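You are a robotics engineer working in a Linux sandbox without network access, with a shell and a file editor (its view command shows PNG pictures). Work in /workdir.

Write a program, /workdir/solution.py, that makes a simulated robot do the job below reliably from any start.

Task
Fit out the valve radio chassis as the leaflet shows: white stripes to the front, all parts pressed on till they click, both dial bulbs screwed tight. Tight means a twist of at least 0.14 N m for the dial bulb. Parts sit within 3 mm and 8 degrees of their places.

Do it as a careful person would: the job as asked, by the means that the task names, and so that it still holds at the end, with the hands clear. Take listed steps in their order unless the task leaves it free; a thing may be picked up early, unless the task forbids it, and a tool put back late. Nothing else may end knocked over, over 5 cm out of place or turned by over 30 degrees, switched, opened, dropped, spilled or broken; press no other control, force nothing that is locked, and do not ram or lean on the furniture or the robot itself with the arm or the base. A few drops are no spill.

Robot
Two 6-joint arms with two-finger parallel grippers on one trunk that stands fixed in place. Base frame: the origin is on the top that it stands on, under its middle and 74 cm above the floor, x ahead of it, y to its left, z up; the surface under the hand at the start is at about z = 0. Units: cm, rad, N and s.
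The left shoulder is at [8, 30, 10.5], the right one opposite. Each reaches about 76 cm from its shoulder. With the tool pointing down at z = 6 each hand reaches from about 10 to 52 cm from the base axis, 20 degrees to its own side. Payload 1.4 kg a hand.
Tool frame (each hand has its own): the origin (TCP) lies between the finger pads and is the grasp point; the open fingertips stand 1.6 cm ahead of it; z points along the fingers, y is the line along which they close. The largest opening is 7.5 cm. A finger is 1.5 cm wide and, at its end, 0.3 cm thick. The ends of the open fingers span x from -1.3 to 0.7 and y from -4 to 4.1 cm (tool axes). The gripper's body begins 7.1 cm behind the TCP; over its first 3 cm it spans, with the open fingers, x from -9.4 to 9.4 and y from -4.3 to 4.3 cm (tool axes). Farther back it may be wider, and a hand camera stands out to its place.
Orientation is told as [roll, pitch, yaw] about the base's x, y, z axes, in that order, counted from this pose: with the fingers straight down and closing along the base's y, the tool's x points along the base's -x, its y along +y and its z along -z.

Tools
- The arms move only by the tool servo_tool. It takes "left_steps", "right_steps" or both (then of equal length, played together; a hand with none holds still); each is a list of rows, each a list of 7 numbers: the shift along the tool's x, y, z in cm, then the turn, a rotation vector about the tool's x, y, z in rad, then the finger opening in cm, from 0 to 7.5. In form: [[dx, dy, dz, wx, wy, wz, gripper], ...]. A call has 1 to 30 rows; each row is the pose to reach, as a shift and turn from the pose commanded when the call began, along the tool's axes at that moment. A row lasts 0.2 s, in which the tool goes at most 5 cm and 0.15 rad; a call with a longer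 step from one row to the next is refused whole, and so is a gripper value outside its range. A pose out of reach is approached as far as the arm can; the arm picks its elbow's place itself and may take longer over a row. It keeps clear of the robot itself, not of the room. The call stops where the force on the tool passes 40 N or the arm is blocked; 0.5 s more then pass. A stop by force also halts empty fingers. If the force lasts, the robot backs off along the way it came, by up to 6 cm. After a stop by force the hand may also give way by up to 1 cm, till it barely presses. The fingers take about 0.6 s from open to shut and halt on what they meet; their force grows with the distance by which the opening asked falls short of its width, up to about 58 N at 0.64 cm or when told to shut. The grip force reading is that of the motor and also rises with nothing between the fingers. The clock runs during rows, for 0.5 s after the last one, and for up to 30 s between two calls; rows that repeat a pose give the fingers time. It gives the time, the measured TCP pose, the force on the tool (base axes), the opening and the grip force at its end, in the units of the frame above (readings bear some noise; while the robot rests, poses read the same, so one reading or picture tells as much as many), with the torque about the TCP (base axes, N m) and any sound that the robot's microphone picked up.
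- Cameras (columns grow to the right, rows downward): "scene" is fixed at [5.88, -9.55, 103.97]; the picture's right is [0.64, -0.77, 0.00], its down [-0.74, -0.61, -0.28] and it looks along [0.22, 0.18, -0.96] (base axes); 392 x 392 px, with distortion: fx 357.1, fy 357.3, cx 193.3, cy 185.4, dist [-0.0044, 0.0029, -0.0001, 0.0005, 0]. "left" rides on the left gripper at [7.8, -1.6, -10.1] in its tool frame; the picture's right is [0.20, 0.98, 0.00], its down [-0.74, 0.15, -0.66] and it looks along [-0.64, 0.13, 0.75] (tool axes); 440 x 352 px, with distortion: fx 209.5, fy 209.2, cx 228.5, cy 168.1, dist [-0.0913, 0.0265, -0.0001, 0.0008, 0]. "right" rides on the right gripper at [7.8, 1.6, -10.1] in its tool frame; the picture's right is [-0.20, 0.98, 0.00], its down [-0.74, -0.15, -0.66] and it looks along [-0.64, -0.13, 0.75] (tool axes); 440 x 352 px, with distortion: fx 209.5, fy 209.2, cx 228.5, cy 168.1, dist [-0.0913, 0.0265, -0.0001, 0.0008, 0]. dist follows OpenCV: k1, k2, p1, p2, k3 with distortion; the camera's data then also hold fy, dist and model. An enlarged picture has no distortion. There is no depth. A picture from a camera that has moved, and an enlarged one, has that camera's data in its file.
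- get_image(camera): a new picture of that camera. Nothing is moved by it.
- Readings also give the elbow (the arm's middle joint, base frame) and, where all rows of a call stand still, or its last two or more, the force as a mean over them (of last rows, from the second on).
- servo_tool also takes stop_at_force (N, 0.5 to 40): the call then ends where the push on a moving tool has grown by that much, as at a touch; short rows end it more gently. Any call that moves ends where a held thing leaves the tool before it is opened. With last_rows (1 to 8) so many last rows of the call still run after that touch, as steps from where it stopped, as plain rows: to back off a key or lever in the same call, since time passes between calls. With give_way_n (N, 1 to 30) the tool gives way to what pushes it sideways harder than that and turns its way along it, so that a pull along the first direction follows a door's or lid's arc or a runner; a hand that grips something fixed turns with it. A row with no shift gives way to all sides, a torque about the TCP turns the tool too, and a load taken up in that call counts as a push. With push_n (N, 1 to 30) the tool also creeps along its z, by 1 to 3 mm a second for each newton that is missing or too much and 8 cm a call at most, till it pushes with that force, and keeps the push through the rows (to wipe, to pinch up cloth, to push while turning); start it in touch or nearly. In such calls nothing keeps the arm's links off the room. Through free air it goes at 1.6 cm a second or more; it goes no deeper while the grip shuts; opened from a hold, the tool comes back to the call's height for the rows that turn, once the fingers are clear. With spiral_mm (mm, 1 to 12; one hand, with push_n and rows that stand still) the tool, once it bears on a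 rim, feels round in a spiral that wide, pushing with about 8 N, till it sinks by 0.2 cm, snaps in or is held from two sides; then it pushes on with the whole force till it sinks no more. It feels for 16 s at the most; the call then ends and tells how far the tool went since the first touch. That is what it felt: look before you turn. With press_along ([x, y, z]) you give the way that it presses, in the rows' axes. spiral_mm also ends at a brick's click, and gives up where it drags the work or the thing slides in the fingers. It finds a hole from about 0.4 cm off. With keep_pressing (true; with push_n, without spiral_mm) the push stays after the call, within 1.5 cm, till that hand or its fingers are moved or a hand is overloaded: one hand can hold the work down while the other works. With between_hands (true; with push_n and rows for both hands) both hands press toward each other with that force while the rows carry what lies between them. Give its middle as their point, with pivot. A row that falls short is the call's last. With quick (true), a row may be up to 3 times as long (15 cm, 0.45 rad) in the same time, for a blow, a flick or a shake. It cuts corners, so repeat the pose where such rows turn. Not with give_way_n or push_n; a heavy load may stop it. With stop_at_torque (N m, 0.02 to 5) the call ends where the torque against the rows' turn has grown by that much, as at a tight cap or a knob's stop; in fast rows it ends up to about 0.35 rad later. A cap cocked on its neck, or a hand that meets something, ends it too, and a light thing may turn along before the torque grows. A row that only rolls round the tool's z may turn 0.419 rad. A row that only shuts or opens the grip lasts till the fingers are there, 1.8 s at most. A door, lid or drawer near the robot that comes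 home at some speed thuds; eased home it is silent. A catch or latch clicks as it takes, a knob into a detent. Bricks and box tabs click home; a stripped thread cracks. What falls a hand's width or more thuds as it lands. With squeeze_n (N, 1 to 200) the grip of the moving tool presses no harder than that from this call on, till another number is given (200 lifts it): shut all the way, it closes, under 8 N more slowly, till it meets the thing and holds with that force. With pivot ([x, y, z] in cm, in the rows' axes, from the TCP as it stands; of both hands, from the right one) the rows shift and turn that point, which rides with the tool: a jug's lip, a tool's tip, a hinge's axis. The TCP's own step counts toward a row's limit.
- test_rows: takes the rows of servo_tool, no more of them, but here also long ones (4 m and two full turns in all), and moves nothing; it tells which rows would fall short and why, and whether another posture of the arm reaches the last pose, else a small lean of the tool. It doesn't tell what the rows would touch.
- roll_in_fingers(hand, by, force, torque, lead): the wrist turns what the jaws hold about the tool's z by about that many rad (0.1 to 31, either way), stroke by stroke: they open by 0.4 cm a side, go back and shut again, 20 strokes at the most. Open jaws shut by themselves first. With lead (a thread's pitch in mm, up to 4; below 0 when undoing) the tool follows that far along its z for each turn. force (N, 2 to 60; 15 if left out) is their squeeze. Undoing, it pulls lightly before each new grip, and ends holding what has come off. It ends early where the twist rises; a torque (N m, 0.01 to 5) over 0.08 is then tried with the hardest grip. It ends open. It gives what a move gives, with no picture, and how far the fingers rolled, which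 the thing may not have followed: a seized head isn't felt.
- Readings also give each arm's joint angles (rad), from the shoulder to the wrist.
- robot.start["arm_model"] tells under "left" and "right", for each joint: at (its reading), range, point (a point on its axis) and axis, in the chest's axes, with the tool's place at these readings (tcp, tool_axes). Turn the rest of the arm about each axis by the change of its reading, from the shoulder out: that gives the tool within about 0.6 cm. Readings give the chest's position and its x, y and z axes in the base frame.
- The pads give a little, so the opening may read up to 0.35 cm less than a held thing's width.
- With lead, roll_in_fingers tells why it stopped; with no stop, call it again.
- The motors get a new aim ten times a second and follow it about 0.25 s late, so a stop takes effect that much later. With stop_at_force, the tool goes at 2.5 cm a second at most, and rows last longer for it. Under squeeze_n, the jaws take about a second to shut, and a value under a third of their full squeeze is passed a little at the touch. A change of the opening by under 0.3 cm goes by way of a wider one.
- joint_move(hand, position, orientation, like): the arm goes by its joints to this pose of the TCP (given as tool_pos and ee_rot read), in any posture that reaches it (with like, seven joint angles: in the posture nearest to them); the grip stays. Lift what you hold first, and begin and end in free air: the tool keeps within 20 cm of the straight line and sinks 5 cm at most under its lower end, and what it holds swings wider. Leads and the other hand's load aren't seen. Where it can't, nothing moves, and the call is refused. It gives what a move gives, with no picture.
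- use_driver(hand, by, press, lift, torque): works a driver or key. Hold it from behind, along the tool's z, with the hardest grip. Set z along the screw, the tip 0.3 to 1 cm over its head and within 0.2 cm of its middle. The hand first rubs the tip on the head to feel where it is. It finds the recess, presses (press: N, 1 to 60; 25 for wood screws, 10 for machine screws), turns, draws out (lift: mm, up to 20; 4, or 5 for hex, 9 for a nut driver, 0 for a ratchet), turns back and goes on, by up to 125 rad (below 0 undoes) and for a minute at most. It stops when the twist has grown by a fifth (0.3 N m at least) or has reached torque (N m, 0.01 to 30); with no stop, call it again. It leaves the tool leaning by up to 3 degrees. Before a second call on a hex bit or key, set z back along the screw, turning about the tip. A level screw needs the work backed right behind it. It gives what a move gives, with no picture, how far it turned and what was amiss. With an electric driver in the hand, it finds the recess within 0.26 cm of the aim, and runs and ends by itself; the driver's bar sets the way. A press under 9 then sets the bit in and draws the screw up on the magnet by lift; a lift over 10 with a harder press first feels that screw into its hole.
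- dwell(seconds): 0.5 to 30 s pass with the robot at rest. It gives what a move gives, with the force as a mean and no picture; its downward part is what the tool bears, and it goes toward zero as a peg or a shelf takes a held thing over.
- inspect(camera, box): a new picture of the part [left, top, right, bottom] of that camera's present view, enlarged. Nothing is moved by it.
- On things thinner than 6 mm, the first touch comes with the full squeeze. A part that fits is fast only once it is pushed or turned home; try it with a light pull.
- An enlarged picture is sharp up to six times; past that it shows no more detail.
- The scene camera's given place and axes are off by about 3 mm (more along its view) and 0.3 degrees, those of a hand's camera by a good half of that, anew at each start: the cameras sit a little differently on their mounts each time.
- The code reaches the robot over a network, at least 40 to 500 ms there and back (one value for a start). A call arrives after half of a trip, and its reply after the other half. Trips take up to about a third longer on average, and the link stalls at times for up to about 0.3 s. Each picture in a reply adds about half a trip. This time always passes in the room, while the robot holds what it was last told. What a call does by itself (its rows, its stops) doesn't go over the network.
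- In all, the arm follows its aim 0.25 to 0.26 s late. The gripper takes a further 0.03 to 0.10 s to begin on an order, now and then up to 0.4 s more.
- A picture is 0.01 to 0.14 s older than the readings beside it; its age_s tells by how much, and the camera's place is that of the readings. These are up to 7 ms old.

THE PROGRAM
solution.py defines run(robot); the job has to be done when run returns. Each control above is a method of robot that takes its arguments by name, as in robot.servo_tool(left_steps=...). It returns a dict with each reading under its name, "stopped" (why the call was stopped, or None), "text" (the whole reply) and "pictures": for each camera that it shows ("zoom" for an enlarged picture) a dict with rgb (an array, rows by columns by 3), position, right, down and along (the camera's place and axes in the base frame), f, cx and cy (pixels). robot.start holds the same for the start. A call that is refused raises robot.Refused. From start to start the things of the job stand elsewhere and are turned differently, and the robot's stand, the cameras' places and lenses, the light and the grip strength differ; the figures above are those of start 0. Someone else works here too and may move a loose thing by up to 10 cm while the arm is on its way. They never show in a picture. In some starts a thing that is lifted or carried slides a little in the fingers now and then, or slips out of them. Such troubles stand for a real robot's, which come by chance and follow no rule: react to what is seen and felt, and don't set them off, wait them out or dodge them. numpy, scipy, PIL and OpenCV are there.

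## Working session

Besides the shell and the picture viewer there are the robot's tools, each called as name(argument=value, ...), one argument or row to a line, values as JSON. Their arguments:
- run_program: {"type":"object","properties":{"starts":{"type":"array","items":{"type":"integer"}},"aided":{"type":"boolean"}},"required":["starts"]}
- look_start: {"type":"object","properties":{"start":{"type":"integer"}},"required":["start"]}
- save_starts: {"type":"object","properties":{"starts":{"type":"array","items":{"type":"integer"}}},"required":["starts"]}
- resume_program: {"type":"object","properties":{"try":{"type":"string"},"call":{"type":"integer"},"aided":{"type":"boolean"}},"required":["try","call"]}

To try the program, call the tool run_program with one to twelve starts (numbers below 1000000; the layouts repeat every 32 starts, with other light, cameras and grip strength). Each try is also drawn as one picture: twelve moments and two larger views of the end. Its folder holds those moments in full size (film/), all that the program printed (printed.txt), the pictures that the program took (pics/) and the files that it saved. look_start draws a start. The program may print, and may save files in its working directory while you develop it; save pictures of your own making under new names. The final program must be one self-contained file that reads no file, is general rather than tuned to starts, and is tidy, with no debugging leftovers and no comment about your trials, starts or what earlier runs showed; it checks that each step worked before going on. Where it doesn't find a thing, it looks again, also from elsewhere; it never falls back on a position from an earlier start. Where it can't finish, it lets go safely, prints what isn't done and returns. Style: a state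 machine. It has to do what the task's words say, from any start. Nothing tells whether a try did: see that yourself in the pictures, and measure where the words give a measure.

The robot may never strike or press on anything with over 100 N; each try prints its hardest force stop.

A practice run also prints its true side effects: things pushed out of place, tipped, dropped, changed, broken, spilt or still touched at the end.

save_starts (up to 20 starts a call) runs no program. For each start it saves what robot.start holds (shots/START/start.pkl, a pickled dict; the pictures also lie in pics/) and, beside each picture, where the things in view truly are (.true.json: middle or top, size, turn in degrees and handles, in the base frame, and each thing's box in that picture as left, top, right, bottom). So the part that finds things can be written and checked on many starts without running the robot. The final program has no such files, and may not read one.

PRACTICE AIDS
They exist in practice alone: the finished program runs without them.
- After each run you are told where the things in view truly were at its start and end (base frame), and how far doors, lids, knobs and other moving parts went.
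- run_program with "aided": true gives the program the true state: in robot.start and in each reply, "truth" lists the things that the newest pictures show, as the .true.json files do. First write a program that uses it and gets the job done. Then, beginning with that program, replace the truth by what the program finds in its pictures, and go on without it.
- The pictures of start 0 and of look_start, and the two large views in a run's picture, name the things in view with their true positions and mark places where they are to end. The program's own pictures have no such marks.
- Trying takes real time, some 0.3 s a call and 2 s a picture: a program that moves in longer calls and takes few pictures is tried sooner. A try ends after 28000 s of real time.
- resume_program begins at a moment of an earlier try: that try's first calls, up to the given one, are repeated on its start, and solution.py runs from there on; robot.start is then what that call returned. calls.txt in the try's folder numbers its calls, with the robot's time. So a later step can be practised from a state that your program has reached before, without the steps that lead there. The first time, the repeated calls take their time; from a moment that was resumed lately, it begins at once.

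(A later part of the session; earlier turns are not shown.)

```bash
cd /workdir && ls src exp runs | head -120 && wc -l src/*.py && cat src/h_job.py
```

```text
exp:
chassis_model.py
dbg.py
e1.py
e2.py
e3.py
e4.py
e5.py
e6.py
e7.py
e8.py
fake.py
fk1.py
h5.py
part_models.py
plot.py
s1.py
t1.py
t10.py
t11.py
t12.py
t13.py
t14.py
t15.py
t16.py
t17.py
t18.py
t2.py
t20.py
t21.py
t22.py
t23.py
t24.py
t25.py
t26.py
t27.py
t28.py
t29.py
t3.py
t30.py
t31.py
t4.py
t40.py
t41.py
t42.py
t43.py
t44.py
t45.py
t46.py
t47.py
t5.py
t6.py
t7.py
t8.py
t9.py

runs:
003_start5
004_start22
005_start30
006_start22
006_start5
006_start9
007_start30
007_start5
008_start5
009_start0
010_start0
010_start5
011_start0
011_start12
012_start0
012_start1
012_start12
012_start2
012_start6
012_start7
013_start10
013_start13
013_start14
013_start15
013_start16
013_start17
013_start18
013_start3
013_start4
013_start5
013_start8
013_start9
014_start12
014_start14
015_start0
016_start0

src:
a_geom.py
b_vision.py
c_models.py
d_arm.py
e_paths.py
f_bench.py
g_plan.py
h_job.py
   152 src/a_geom.py
   402 src/b_vision.py
   295 src/c_models.py
   326 src/d_arm.py
    85 src/e_paths.py
   247 src/f_bench.py
   165 src/g_plan.py
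   524 src/h_job.py
  2196 total


# ---------------------------------------------------------------- the job
class State(Enum):
    (FIND_CHASSIS, CALIBRATE, SURVEY, SEARCH, CHOOSE, INSPECT, PLAN, APPROACH, GRIP, CARRY, SET_DOWN, INSERT, PRESS, RELEASE,
     SCREW, CHECK, RECOVER, FINISH, DONE) = range(19)


MOST_TRIES, MOST_MISHAPS = 12, 60
BULB_GRIP, BULB_SQUEEZE, BULB_TIGHT = 8.25, 42, 0.23


class Task:
    """One place on the chassis that has to be filled."""

    def __init__(self, kind, place):
        self.kind, self.place, self.tries, self.done = kind, place, 0, False


def upward(points):
    return np.c_[points, np.tile(EZ, (len(points), 1))]


class Fitter:
    """The state machine. Each state is the method of its name, and returns the state that comes next."""

    def __init__(self, robot):
        self.robot, self.bench = robot, Bench()
        self.arms = [Arm(robot, side) for side in ("left", "right")]
        self.tasks = [Task(kind, place) for step in STEPS for kind, place in step]
        self.arm, self.views, self.mishaps, self.lost_at = self.arms[0], [], 0, None
        self.task = self.part = self.course = self.grip_number = self.origin = None
        self.hold = self.first_hold = self.held_width = None
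        self.goal = self.plank = None
        self.seated = self.in_the_way = False

    def run(self):
        state = State.FIND_CHASSIS
        while state is not State.DONE:
            try:
                state = getattr(self, state.name.lower())()
            except (Mishap, self.robot.Refused) as mishap:
                print(f"{state.name.lower()}: {mishap}")
                self.mishaps += 1
                state = State.DONE if state is State.FINISH else State.RECOVER if self.mishaps < MOST_MISHAPS else State.FINISH
        for task in self.tasks:
            if not task.done:
                print(f"Not done: the {task.kind.name} at {task.place[:2]} on the chassis.")

    # getting about
    def other(self, arm):
        return self.arms[arm is self.arms[0]]

    def room(self, arm, skip=None):
        other = self.other(arm)
        return Room(self.bench.bulk(skip) + other.bulk(other.parking))

    def travel(self, arm, goal, room, load=NO_LOAD):
        """Moves an arm along a clear way; tells whether there was one."""
        way = route(arm, room, goal, arm.width, load)
        if way is not None:
            self.arm = arm
            arm.follow(*way)
            if not arm.aim_known:
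                arm.renew_aim()
        return way is not None

    def park(self, arm):
        other = self.other(arm)
        return arm.parked() or self.travel(arm, arm.parking, Room(self.bench.bulk() + other.bulk(other.joints)))

    def go(self, arm, goal):
        return self.park(self.other(arm)) and self.travel(arm, goal, self.room(arm))

    def look_out(self, arms, spots, needs, near, skip=None):
        """Takes a camera to where it best shows the spots that need looking at. Tells how well it shows each."""
        offers, solids = [], self.bench.solids(skip)
        for arm in arms:
            ease = arm.novelty * (1 if self.other(arm).parked() else 0.6)
            ease = ease / (1 + 0.1 * np.linalg.norm((arm.lookouts - arm.joints) * JOINT_COSTS, axis=1))
            worth = np.concatenate([arm.sight(q, spots, near) @ needs for q in np.array_split(arm.lookouts, 1 + len(spots) // 80)])
            best = np.argsort(-worth * ease)[:300]
            best = best[arm.clearance(self.room(arm), arm.lookouts[best], 7.5).min(1) > 1.6][:10 + 1500 // len(spots)]
            eyes = (arm.hand(arm.lookouts[best]) @ CAMERA_MOUNT[arm.side])[:, :3, 3]
            for k, eye, seen in zip(best, eyes, arm.sight(arm.lookouts[best], spots, near)):
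                seen[seen > 0] *= ~solids.hide(eye, spots[seen > 0, :3] + 0.2 * spots[seen > 0, 3:6])
                offers.append((seen @ needs * ease[k], arm, arm.lookouts[k], seen))
        for _, arm, q, seen in sorted(offers, key=lambda offer: -offer[0])[:6]:
            arm.novelty *= 1 - 0.8 * np.exp(-(((arm.lookouts - q) * JOINT_COSTS) ** 2).sum(1) / 0.5)
            if self.go(arm, q):
                return seen
        raise Mishap("no way to a place to look from")

    def come_down(self, q, opening):
        """Lowers the open hand around a thing, and stops if it lands on something."""
        arm = self.arm
        rungs = way_out(arm, self.room(arm), q, opening)[0][::-1]
        arm.follow(rungs[:1], 0.4, opening, rest=1)
        arm.settle(arm.hand(rungs[0]), within=0.15, tries=2)
        for pair in zip(rungs, rungs[1:]):
            arm.glide(np.linspace(*pair, 4), 0.2)
            if arm.hand()[2, 3] > arm.hand(pair[1])[2, 3] + 0.9:
                raise Mishap("the hand met something on its way down")
        arm.settle(arm.hand(q), tries=3)

    def let_go(self, opening):
        """Opens the hand a little, raises it clear and opens it wide."""
        arm = self.arm
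        arm.follow([arm.joints], 0.2)
        arm.grip(opening)
        self.hold = None
        rungs = way_out(arm, self.room(arm), arm.joints, opening)[0]
        arm.glide(dense(rungs, 0.01), 0.22)
        arm.grip(7.5)
        if not arm.aim_known:
            arm.renew_aim()

    # seeing
    def take_in(self, shape, fit, T, view, blockers, own=np.zeros((6, 6))):
        """Shares out between a thing's pose and the hand's what a picture shows them to be off. Gives the thing's pose."""
        arm = self.arm
        if fit.surprise > 3:
            arm.distrust(min(0.01 * fit.surprise ** 2, 0.5))
        fit = fit_shape(shape, fit.T, [view], arm.uncertainty(T[:3, 3]) + own, (3, 2), blockers, T)
        T = arm.learn(fit, T, own)
        arm.aimed(view)
        return T

    def blockers(self, skip=None, chassis=True):
        if self.hold is not None:
            self.part.T = self.arm.hand() @ self.hold
        return self.bench.solids(skip, chassis)

    def sight_chassis(self, view, reach=40):
        """Learns from the chassis in a picture where the hand truly is; tells whether it was seen."""
        T, blockers = self.bench.chassis, self.blockers(chassis=False)
        fit = search_shape(CHASSIS, [T], view, 3 * self.arm.uncertainty(T[:3, 3]), reach, blockers, T)
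        fit.surprise *= np.sqrt(3)
        seen = fit.score > 0.3 and fit.count > 100 and fit.surprise < 4 + 30 * fit.score - 9
        if seen:
            self.take_in(CHASSIS, fit, T, view, blockers)
        return seen

    def follow_chassis(self):
        """Looks whether the chassis has been moved, and with it what is fitted; tells whether it was seen."""
        view, old = self.arm.look(), self.bench.chassis
        if self.sight_chassis(view, 50):
            return True
        guesses = [old @ pose(rot_z(turn), place) for place in grid(-10, 10, -10, 10, 5) for turn in (-0.2, -0.07, 0.07, 0.2)]
        own, blockers = spread((9, 9, 0.01), (0.001, 0.001, 0.3)), self.part.kind.shape.solids.at(self.part.T)
        fit = search_shape(CHASSIS, guesses, view, own + self.arm.uncertainty(old[:3, 3]), 35, blockers, level=DECK, tries=8)
        if fit.score > 0.3 and fit.count > 150:
            self.bench.chassis = self.take_in(CHASSIS, fit, old, view, blockers, own)
            for part in self.bench.parts:
                part.T = self.bench.chassis @ inv(old) @ part.T if part.fitted else part.T
        return self.bench.chassis is not old

    def sight_thing(self, thing, view, own, reach):
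        """Finds a part or a plank near where it is thought to be; tells whether it was seen."""
        shape, blockers = thing.kind.shape, self.blockers(thing)
        prior = 2 * self.arm.uncertainty(thing.T[:3, 3]) + own
        pixels = min(reach * view.focal[0] / np.linalg.norm(thing.T[:3, 3] - view.camera[:3, 3]), 90)
        fit = search_shape(shape, [thing.T], view, prior, pixels, blockers, thing.T, count=300)
        seen = fit.score > 0.22 and fit.count > 40 and fit.surprise < 7
        if seen:
            thing.T = self.take_in(shape, fit, thing.T, view, blockers, own)
        return seen

    def refresh(self, view, point):
        """Corrects the places of the loose things about a point."""
        for thing in self.bench.things(self.part):
            if not thing.fitted and Room(placed(thing.kind.bulk, shifted(thing.T, 30 * EZ))).clearance(np.r_[point + 30 * EZ, 0], 12) < 11:
                prior = spread((0.6, 0.6, 0.02), (0.002, 0.002, 0.01 if thing in self.bench.furniture or thing.upright() else 0.1))
                fit = fit_shape(thing.kind.shape, thing.T, [view], prior, (9, 6, 4, 3, 2), self.blockers(thing), count=200)
                if fit.score > 0.25 and fit.count > 40:
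                    thing.T = fit.T

    def sight_load(self, view):
        """Sees how the part sits in the fingers, which may not be as it did."""
        kind, hand, blockers = self.part.kind, self.arm.hand(), self.blockers(self.part)
        T = hand @ self.first_hold
        about = lever(T[:3, 3] - hand[:3, 3])
        firm = about @ spread((0.15, 0.15, 0.15), (0.015, 0.03, 0.015), hand[:3, :3]) @ about.T + spread(0, (0, 0, 0.04), T[:3, :3])
        fit = fit_shape(kind.shape, hand @ self.hold, [view], firm, (10, 6, 4, 3, 2), blockers, T, 300)
        if fit.score < 0.3 or fit.surprise > 3.5:
            guesses = [hand @ pose(rot_y(turn)) @ self.hold for turn in (0, -0.15, 0.15, -0.3, 0.3, -0.5, 0.5)]
            slid = search_shape(kind.shape, guesses, view, 25 * firm, 60, blockers, T, tries=4, count=300)
            if slid.score > max(fit.score + 0.05, 0.2):
                fit, self.first_hold = slid, inv(hand) @ slid.T
        if fit.score > 0.15:
            self.hold = inv(hand) @ fit.T

    def sight_goal(self):
        """Looks at the held part and at where it is to go."""
        arm, kind = self.arm, self.part.kind
        points = np.vstack([apply(arm.hand() @ self.hold, [(0, 0, -kind.tail), (0, 0, min(kind.top, 4))]), self.target()[:3, 3]])
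        view = arm.look(points, 3.8 if self.seated else 6.5)
        if self.plank:
            seen = self.sight_thing(self.plank, view, spread((0.4, 0.4, 0.02), (0.002, 0.002, 0.015)), 1.5)
        else:
            seen = not self.seated or self.sight_chassis(view)
        self.sight_load(view)
        return seen

    def forget_part(self, near):
        """The part is not where it was thought to be."""
        self.bench.parts.remove(self.part)
        self.part, self.hold, self.lost_at = None, None, near
        return State.SEARCH

    # moving what is held
    def seat(self):
        return self.bench.chassis @ pose(p=self.task.place)

    def base(self):
        return self.plank.T if self.plank else self.bench.chassis if self.seated else np.eye(4)

    def target(self, height=0.0):
        return shifted(self.base() @ self.goal, height * EZ)

    def height(self):
        """How far the held part is above its goal."""
        return (self.arm.hand() @ self.hold)[2, 3] - self.target()[2, 3]

    def lower(self, height, speed=0.1, push=0.0):
        arm = self.arm
        path = arm.solve(blend(arm.hand(), self.target(height) @ inv(self.hold), np.linspace(0, 1, 7)))[0]
        arm.glide(path, speed, push, self.target()[:3, 3], rest=1)

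    def align(self, height):
        self.lower(height)
        self.arm.settle(self.target(height) @ inv(self.hold), self.target(height - self.part.kind.tail)[:3, 3], 0.05)

    def stir(self, height, radius):
        """Feels for the holes in a circle while pressing lightly."""
        phase = np.linspace(0, 4 * np.pi, 29)
        swell = np.minimum(np.minimum(phase, phase[::-1]) / 2, 1)
        turns = 0.4 * radius * swell * np.sin(1.5 * phase) * (self.part.kind.turns < AZIMUTHS)
        shifts = radius * swell[:, None] * rot_z(phase)[:, :, 0]
        path = self.arm.solve(self.target(height) @ pose(rot_z(turns), shifts) @ inv(self.hold))[0]
        self.arm.trace(path, 1.5, self.target()[:3, 3])

    # the states
    def find_chassis(self):
        for arm in self.arms:
            self.park(arm)
        fit = seek_chassis(View(self.robot.get_image(camera="scene")["pictures"]["scene"]))
        spots = upward(grid(15, 40, -30, 55, 4, DECK))
        needs = np.ones(len(spots))
        for _ in range(8):
            if fit.score > 0.38 and fit.count > 150:
                self.bench.chassis = fit.T
                return State.CALIBRATE
            needs *= 1 - 0.8 * self.look_out(self.arms, spots, needs, 35)
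            fit = seek_chassis(self.arm.look())
        return State.FINISH

    def calibrate(self):
        spots, self.views = upward(apply(self.bench.chassis, grid(-8, 8, -14, 14, 4, SOCKET_TOP))), []
        for arm in self.arms:
            nears = [30, 20, 15]
            for _ in range(6):
                if nears:
                    self.look_out([arm], spots, np.ones(len(spots)), nears[0])
                    view = arm.look()
                    if self.sight_chassis(view, 70 if len(nears) == 3 else 50):
                        self.views.append((arm, view))
                        nears.pop(0)
            if len(nears) == 3:
                raise Mishap(f"the {arm.side} hand doesn't see the chassis")
        return State.SURVEY

    def survey(self):
        bench = self.bench
        spots = upward(bench.cells(3))
        needs = np.ones(len(spots))
        for _ in range(13):
            needs *= 1 - 0.85 * self.look_out(self.arms, spots, needs, 32)
            self.views.append((self.arm, self.arm.look()))
            self.sight_chassis(self.views[-1][1])
            self.views[-1][1].maps = None
        for arm in self.arms:
            arm.gain[:] = white_balance([view for owner, view in self.views if owner is arm], bench)
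        views, self.views = [view for _, view in self.views], []
        for kind in FURNITURE:
            bench.furniture.append(Thing(kind, seek_furniture(kind, views, bench)))
        seek_parts(views, bench)
        bench.surveyed = True
        return State.SEARCH

    def search(self):
        bench = self.bench
        spots = upward(bench.cells(3))
        needs = np.ones(len(spots))
        if self.lost_at is not None:
            needs = 0.01 + np.exp(-(np.linalg.norm(spots[:, :2] - self.lost_at[:2], axis=1) / 11) ** 2)
        for _ in range(12):
            if not any(map(bench.missing, KIT)):
                break
            needs *= 1 - 0.8 * self.look_out(self.arms, spots, needs, 24)
            view = self.arm.look()
            self.sight_chassis(view)
            seek_parts([view], bench, anywhere=True, least=0.2)
        else:
            bench.mistakes = []
        self.lost_at = None
        return State.CHOOSE

    def choose(self):
        uncovered = [task.place[:2] for task in self.tasks if not task.done and task.kind is not CAN]
        for task in self.tasks:
            if not task.done and task.tries < MOST_TRIES and not (task.kind is CAN and task.place[:2] in uncovered):
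                break
        else:
            return State.FINISH
        if task is not self.task:
            for arm in self.arms:
                arm.novelty[:] = 1
        self.task, self.in_the_way = task, False
        task.tries += 1
        loose = [part for part in self.bench.parts if part.kind is task.kind and not part.fitted]
        if not loose:
            task.tries += 3
            return State.SEARCH
        self.part = min(loose, key=lambda part: np.linalg.norm(part.middle() - self.seat()[:3, 3]))
        return State.INSPECT

    def inspect(self):
        part, kind = self.part, self.part.kind
        spots = upward(part.ends() + kind.radius * EZ)
        if kind.stripe is not None and part.upright():
            turned = part.T @ pose(rot_z(np.arange(12) * np.pi / 6))
            spots = np.c_[apply(turned, kind.stripe[1, :3])[:, 0], turned[:, :3, :3] @ kind.stripe[1, 3:]]
        needs, misses, part.stripe_seen = np.ones(len(spots)), 0, False
        for look in range(6):
            needs *= 1 - 0.9 * np.minimum(2 * self.look_out(self.arms, spots, needs, 20, part), 1)
            arm, blockers = self.arm, self.blockers(part)
            wide = arm.look()
            self.sight_chassis(wide)
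            view = arm.look(part.ends(), kind.radius + 2.5)
            fit = locate(part, view, blockers, arm.uncertainty(part.T[:3, 3]))
            if fit.score < 0.2:
                misses += 1
                if misses == 2:
                    self.bench.mistakes.append((kind, part.middle()))
                    return self.forget_part(part.middle())
                continue
            part.T = levelled(kind, fit.T)
            turn = stripe_turn(part, view, blockers) if kind.stripe is not None and part.upright() else None
            if turn is not None:
                part.T, part.stripe_seen = part.T @ pose(rot_z(turn)), True
            self.sight_thing(part, view, resting(part.T, 1.0), 0.3)
            self.refresh(arm.aimed(wide), part.middle())
            if kind.stripe is None or part.stripe_seen or not part.upright():
                break
        return State.PLAN

    def plan(self):
        bench, part, seat = self.bench, self.part, None if self.in_the_way else self.seat()
        self.course = Plan(part, seat, bench, {arm: self.room(arm, part) for arm in self.arms})
        if self.course.costs.min(initial=np.inf) < 12 or self.in_the_way:
            return State.APPROACH
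        near = [other for other in bench.parts if other is not part and not other.fitted and other.kind.holes[0] is not BOARD or False]
        return State.APPROACH

    def approach(self):
        part, grips = self.part, self.course.grips
        for arm, number in self.course.picks():
            rungs, room = way_out(arm, self.room(arm), arm.solve(part.T @ grips.tools[number])[0], grips.openings[number])
            if room > -0.15 and self.go(arm, rungs[-1]):
                break
        else:
            self.task.tries += 2
            raise Mishap(f"no way to take hold of the {part.kind.name}")
        self.grip_number, before = number, part.T
        view = arm.look(part.ends(), part.kind.radius + 2.0)
        if not self.sight_thing(part, view, resting(part.T, 0.2), 2.0) or arm.solve(part.T @ grips.tools[number])[1] < -0.01:
            return State.CHOOSE
        return State.GRIP

    def grip(self):
        arm, part, grips, number = self.arm, self.part, self.course.grips, self.grip_number
        self.come_down(arm.solve(part.T @ grips.tools[number])[0], grips.openings[number])
        hold = inv(arm.hand()) @ part.T
        arm.grip(0.0)
        if abs(arm.width + 0.12 - grips.widths[number]) > (0.45 if number < len(grips.exact) else 1.5):
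            raise Mishap(f"the fingers don't have the {part.kind.name} as they should")
        self.hold = self.first_hold = shifted(hold, -apply(hold, grips.pinches[number])[1] * EY)
        self.origin, self.held_width = part.T, arm.width
        arm.glide(arm.solve(shifted(arm.hand(), np.outer(np.linspace(0, part.kind.tail + 0.9, 6), EZ)))[0], 0.15)
        return State.CARRY

    def carry(self):
        arm, kind = self.arm, self.part.kind
        room, load = self.room(arm, self.part), moved_balls(self.hold, kind.balls)
        goals = self.course.goals(arm, self.grip_number) if self.task.tries < MOST_TRIES else []
        for T, self.seated, self.plank in goals + [(self.origin, False, None)]:
            self.goal = inv(self.base()) @ T
            heights = (kind.rise if self.seated else kind.tail) + np.array([1.2, 0.8, 0.4])
            q, margins = arm.solve(shifted(T, np.outer(np.r_[heights, 0], EZ)) @ inv(self.hold))
            if margins[2:].min() > -0.005 and self.travel(arm, q[np.argmax(margins > min(0.01, margins[2] - 1e-6))], room, load):
                return State.INSERT if self.seated or self.plank else State.SET_DOWN
        raise Mishap(f"no way to carry the {kind.name}")

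    def set_down(self):
        self.sight_goal()
        self.align(0.5)
        for depth in (0.3, 0.7, 1.1, 1.5, 1.9):
            self.lower(-depth, 0.06)
            if self.height() > 0.3 - depth:
                break
        return State.RELEASE

    def insert(self):
        arm, kind = self.arm, self.part.kind
        rise, entry = (kind.rise, kind.entry) if self.seated else (kind.tail, kind.tail)
        if not self.sight_goal():
            if self.seated and self.follow_chassis() and self.sight_goal():
                pass
            else:
                raise Mishap(f"the place for the {kind.name} doesn't show")
        arm.snapped = False
        if rise > entry + 1:
            self.align(rise + 0.3)
            self.sight_goal()
            self.align(rise + 0.3)
        for radius in (0.18, 0.35, 0.5):
            self.align(entry + 0.25)
            self.sight_goal()
            self.align(entry + 0.25)
            self.lower(entry - 0.65, 0.04, 1.5)
            caught = entry - (0.16 if kind is BULB else 0.3)
            if self.height() > caught or kind is BULB:
                self.stir(entry - 0.65, radius)
            if self.height() < caught or arm.snapped:
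                return State.PRESS if self.seated and kind is not BULB else State.RELEASE if self.seated else State.SET_DOWN
        raise Mishap(f"the {kind.name} doesn't go in")

    def press(self):
        arm = self.arm
        for push in (3, 8, 13, 17, 21, 25):
            if not arm.snapped:
                q = arm.solve(self.target(max(self.height() - 0.4, -0.2)) @ inv(self.hold))[0]
                arm.follow([q + arm.give(q, self.target()[:3, 3], push)], 0.2, rest=2)
        return State.RELEASE

    def release(self):
        part = self.part
        part.T = self.target(max(self.height(), 0) if self.seated and not self.arm.snapped else 0)
        self.let_go(self.held_width + FINGER_PLAY)
        if not self.seated:
            return State.CHOOSE
        return State.SCREW if part.kind is BULB else State.CHECK

    def screw(self):
        seat, turns, offers = self.seat(), np.arange(-2 * np.pi, 2 * np.pi, 0.1), []
        tools = pose(rot_z(-turns) @ TOOL_DOWN, seat[:3, 3] * (1, 1, 0) + BULB_GRIP * EZ)
        for arm in self.arms:
            q, margin = arm.solve(tools)
            free = (margin > 0.04) & (arm.clearance(self.room(arm, self.part), q, 2.6).min(-1) > 0.3)
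            for run in np.split(np.arange(len(turns)), np.flatnonzero(np.diff(free)) + 1):
                if free[run[0]] and len(run) > 5:
                    offers.append((min(len(run), 30) + 5 * (arm is self.arm), arm, tools[run[max(len(run) - 30, 0) // 2:][:30]]))
        if not offers:
            raise Mishap("no room to turn the dial bulb")
        _, arm, tools = max(offers, key=lambda offer: offer[0])
        if not self.go(arm, way_out(arm, self.room(arm), arm.solve(tools[0])[0], 2.6)[0][-1]):
            raise Mishap("no way to the dial bulb")
        view = arm.look(self.part.ends(), 4.0)
        if not self.sight_chassis(view) or not self.sits(view, 0.7):
            return State.CHOOSE
        self.come_down(arm.solve(tools[0])[0], 2.6)
        for _ in range(int(260 / len(tools)) + 3):
            arm.grip(0.0, BULB_SQUEEZE)
            if not 1.1 < arm.width < 1.52:
                raise Mishap("the fingers don't have the dial bulb as they should")
            tight = 0
            for piece in np.array_split(np.arange(1, len(tools)), len(tools) // 8 + 1):
                arm.glide(arm.solve(tools[piece[0] - 1:piece[-1] + 1])[0], 0.9, 2.0, seat[:3, 3], rest=2)
                tight = tight + 1 if arm.twist > BULB_TIGHT else 0
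                if tight == 2:
                    arm.snapped, self.part.T = True, shifted(seat, -0.2 * EZ)
                    self.let_go(2.6)
                    return State.CHECK
            arm.grip(2.6)
            arm.glide(arm.solve(tools[::-1])[0], 1.0)
            arm.settle(tools[0], within=0.08)
        raise Mishap("the dial bulb doesn't get tight")

    def sits(self, view, within):
        """Whether a picture shows the part on its seat, no higher than so much."""
        part, seat = self.part, self.seat()
        fit = fit_shape(part.kind.shape, part.T, [view], spread((0.05, 0.05, 0.3), 0.03), (8, 5, 3, 2), self.blockers(part), count=300)
        return fit.score > 0.15 and fit.T[2, 3] - seat[2, 3] < within

    def check(self):
        view = self.arm.look(self.part.ends(), 4.0)
        self.sight_chassis(view)
        if self.sits(view, 0.3) and self.arm.snapped:
            self.task.done = self.part.fitted = True
        return State.CHOOSE

    def recover(self):
        arm = self.arm
        if not self.bench.surveyed:
            self.bench.furniture = []
            return State.FIND_CHASSIS
        arm.play([arm.aim] * 2)
        if self.hold is not None and abs(arm.width - self.held_width) < 0.8:
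            self.task.tries += 2
            arm.follow(ladder(arm, arm.joints, np.zeros(3))[:3], 0.2)
            return State.CARRY
        dropped = self.hold is not None
        self.let_go(max(arm.width + 0.6, min(self.held_width or 0, 4)))
        return self.forget_part(arm.hand()[:3, 3]) if dropped else State.CHOOSE

    def finish(self):
        for arm in sorted(self.arms, key=lambda arm: arm is not self.arm):
            self.park(arm)
        return State.DONE


def run(robot):
    Fitter(robot).run()
```

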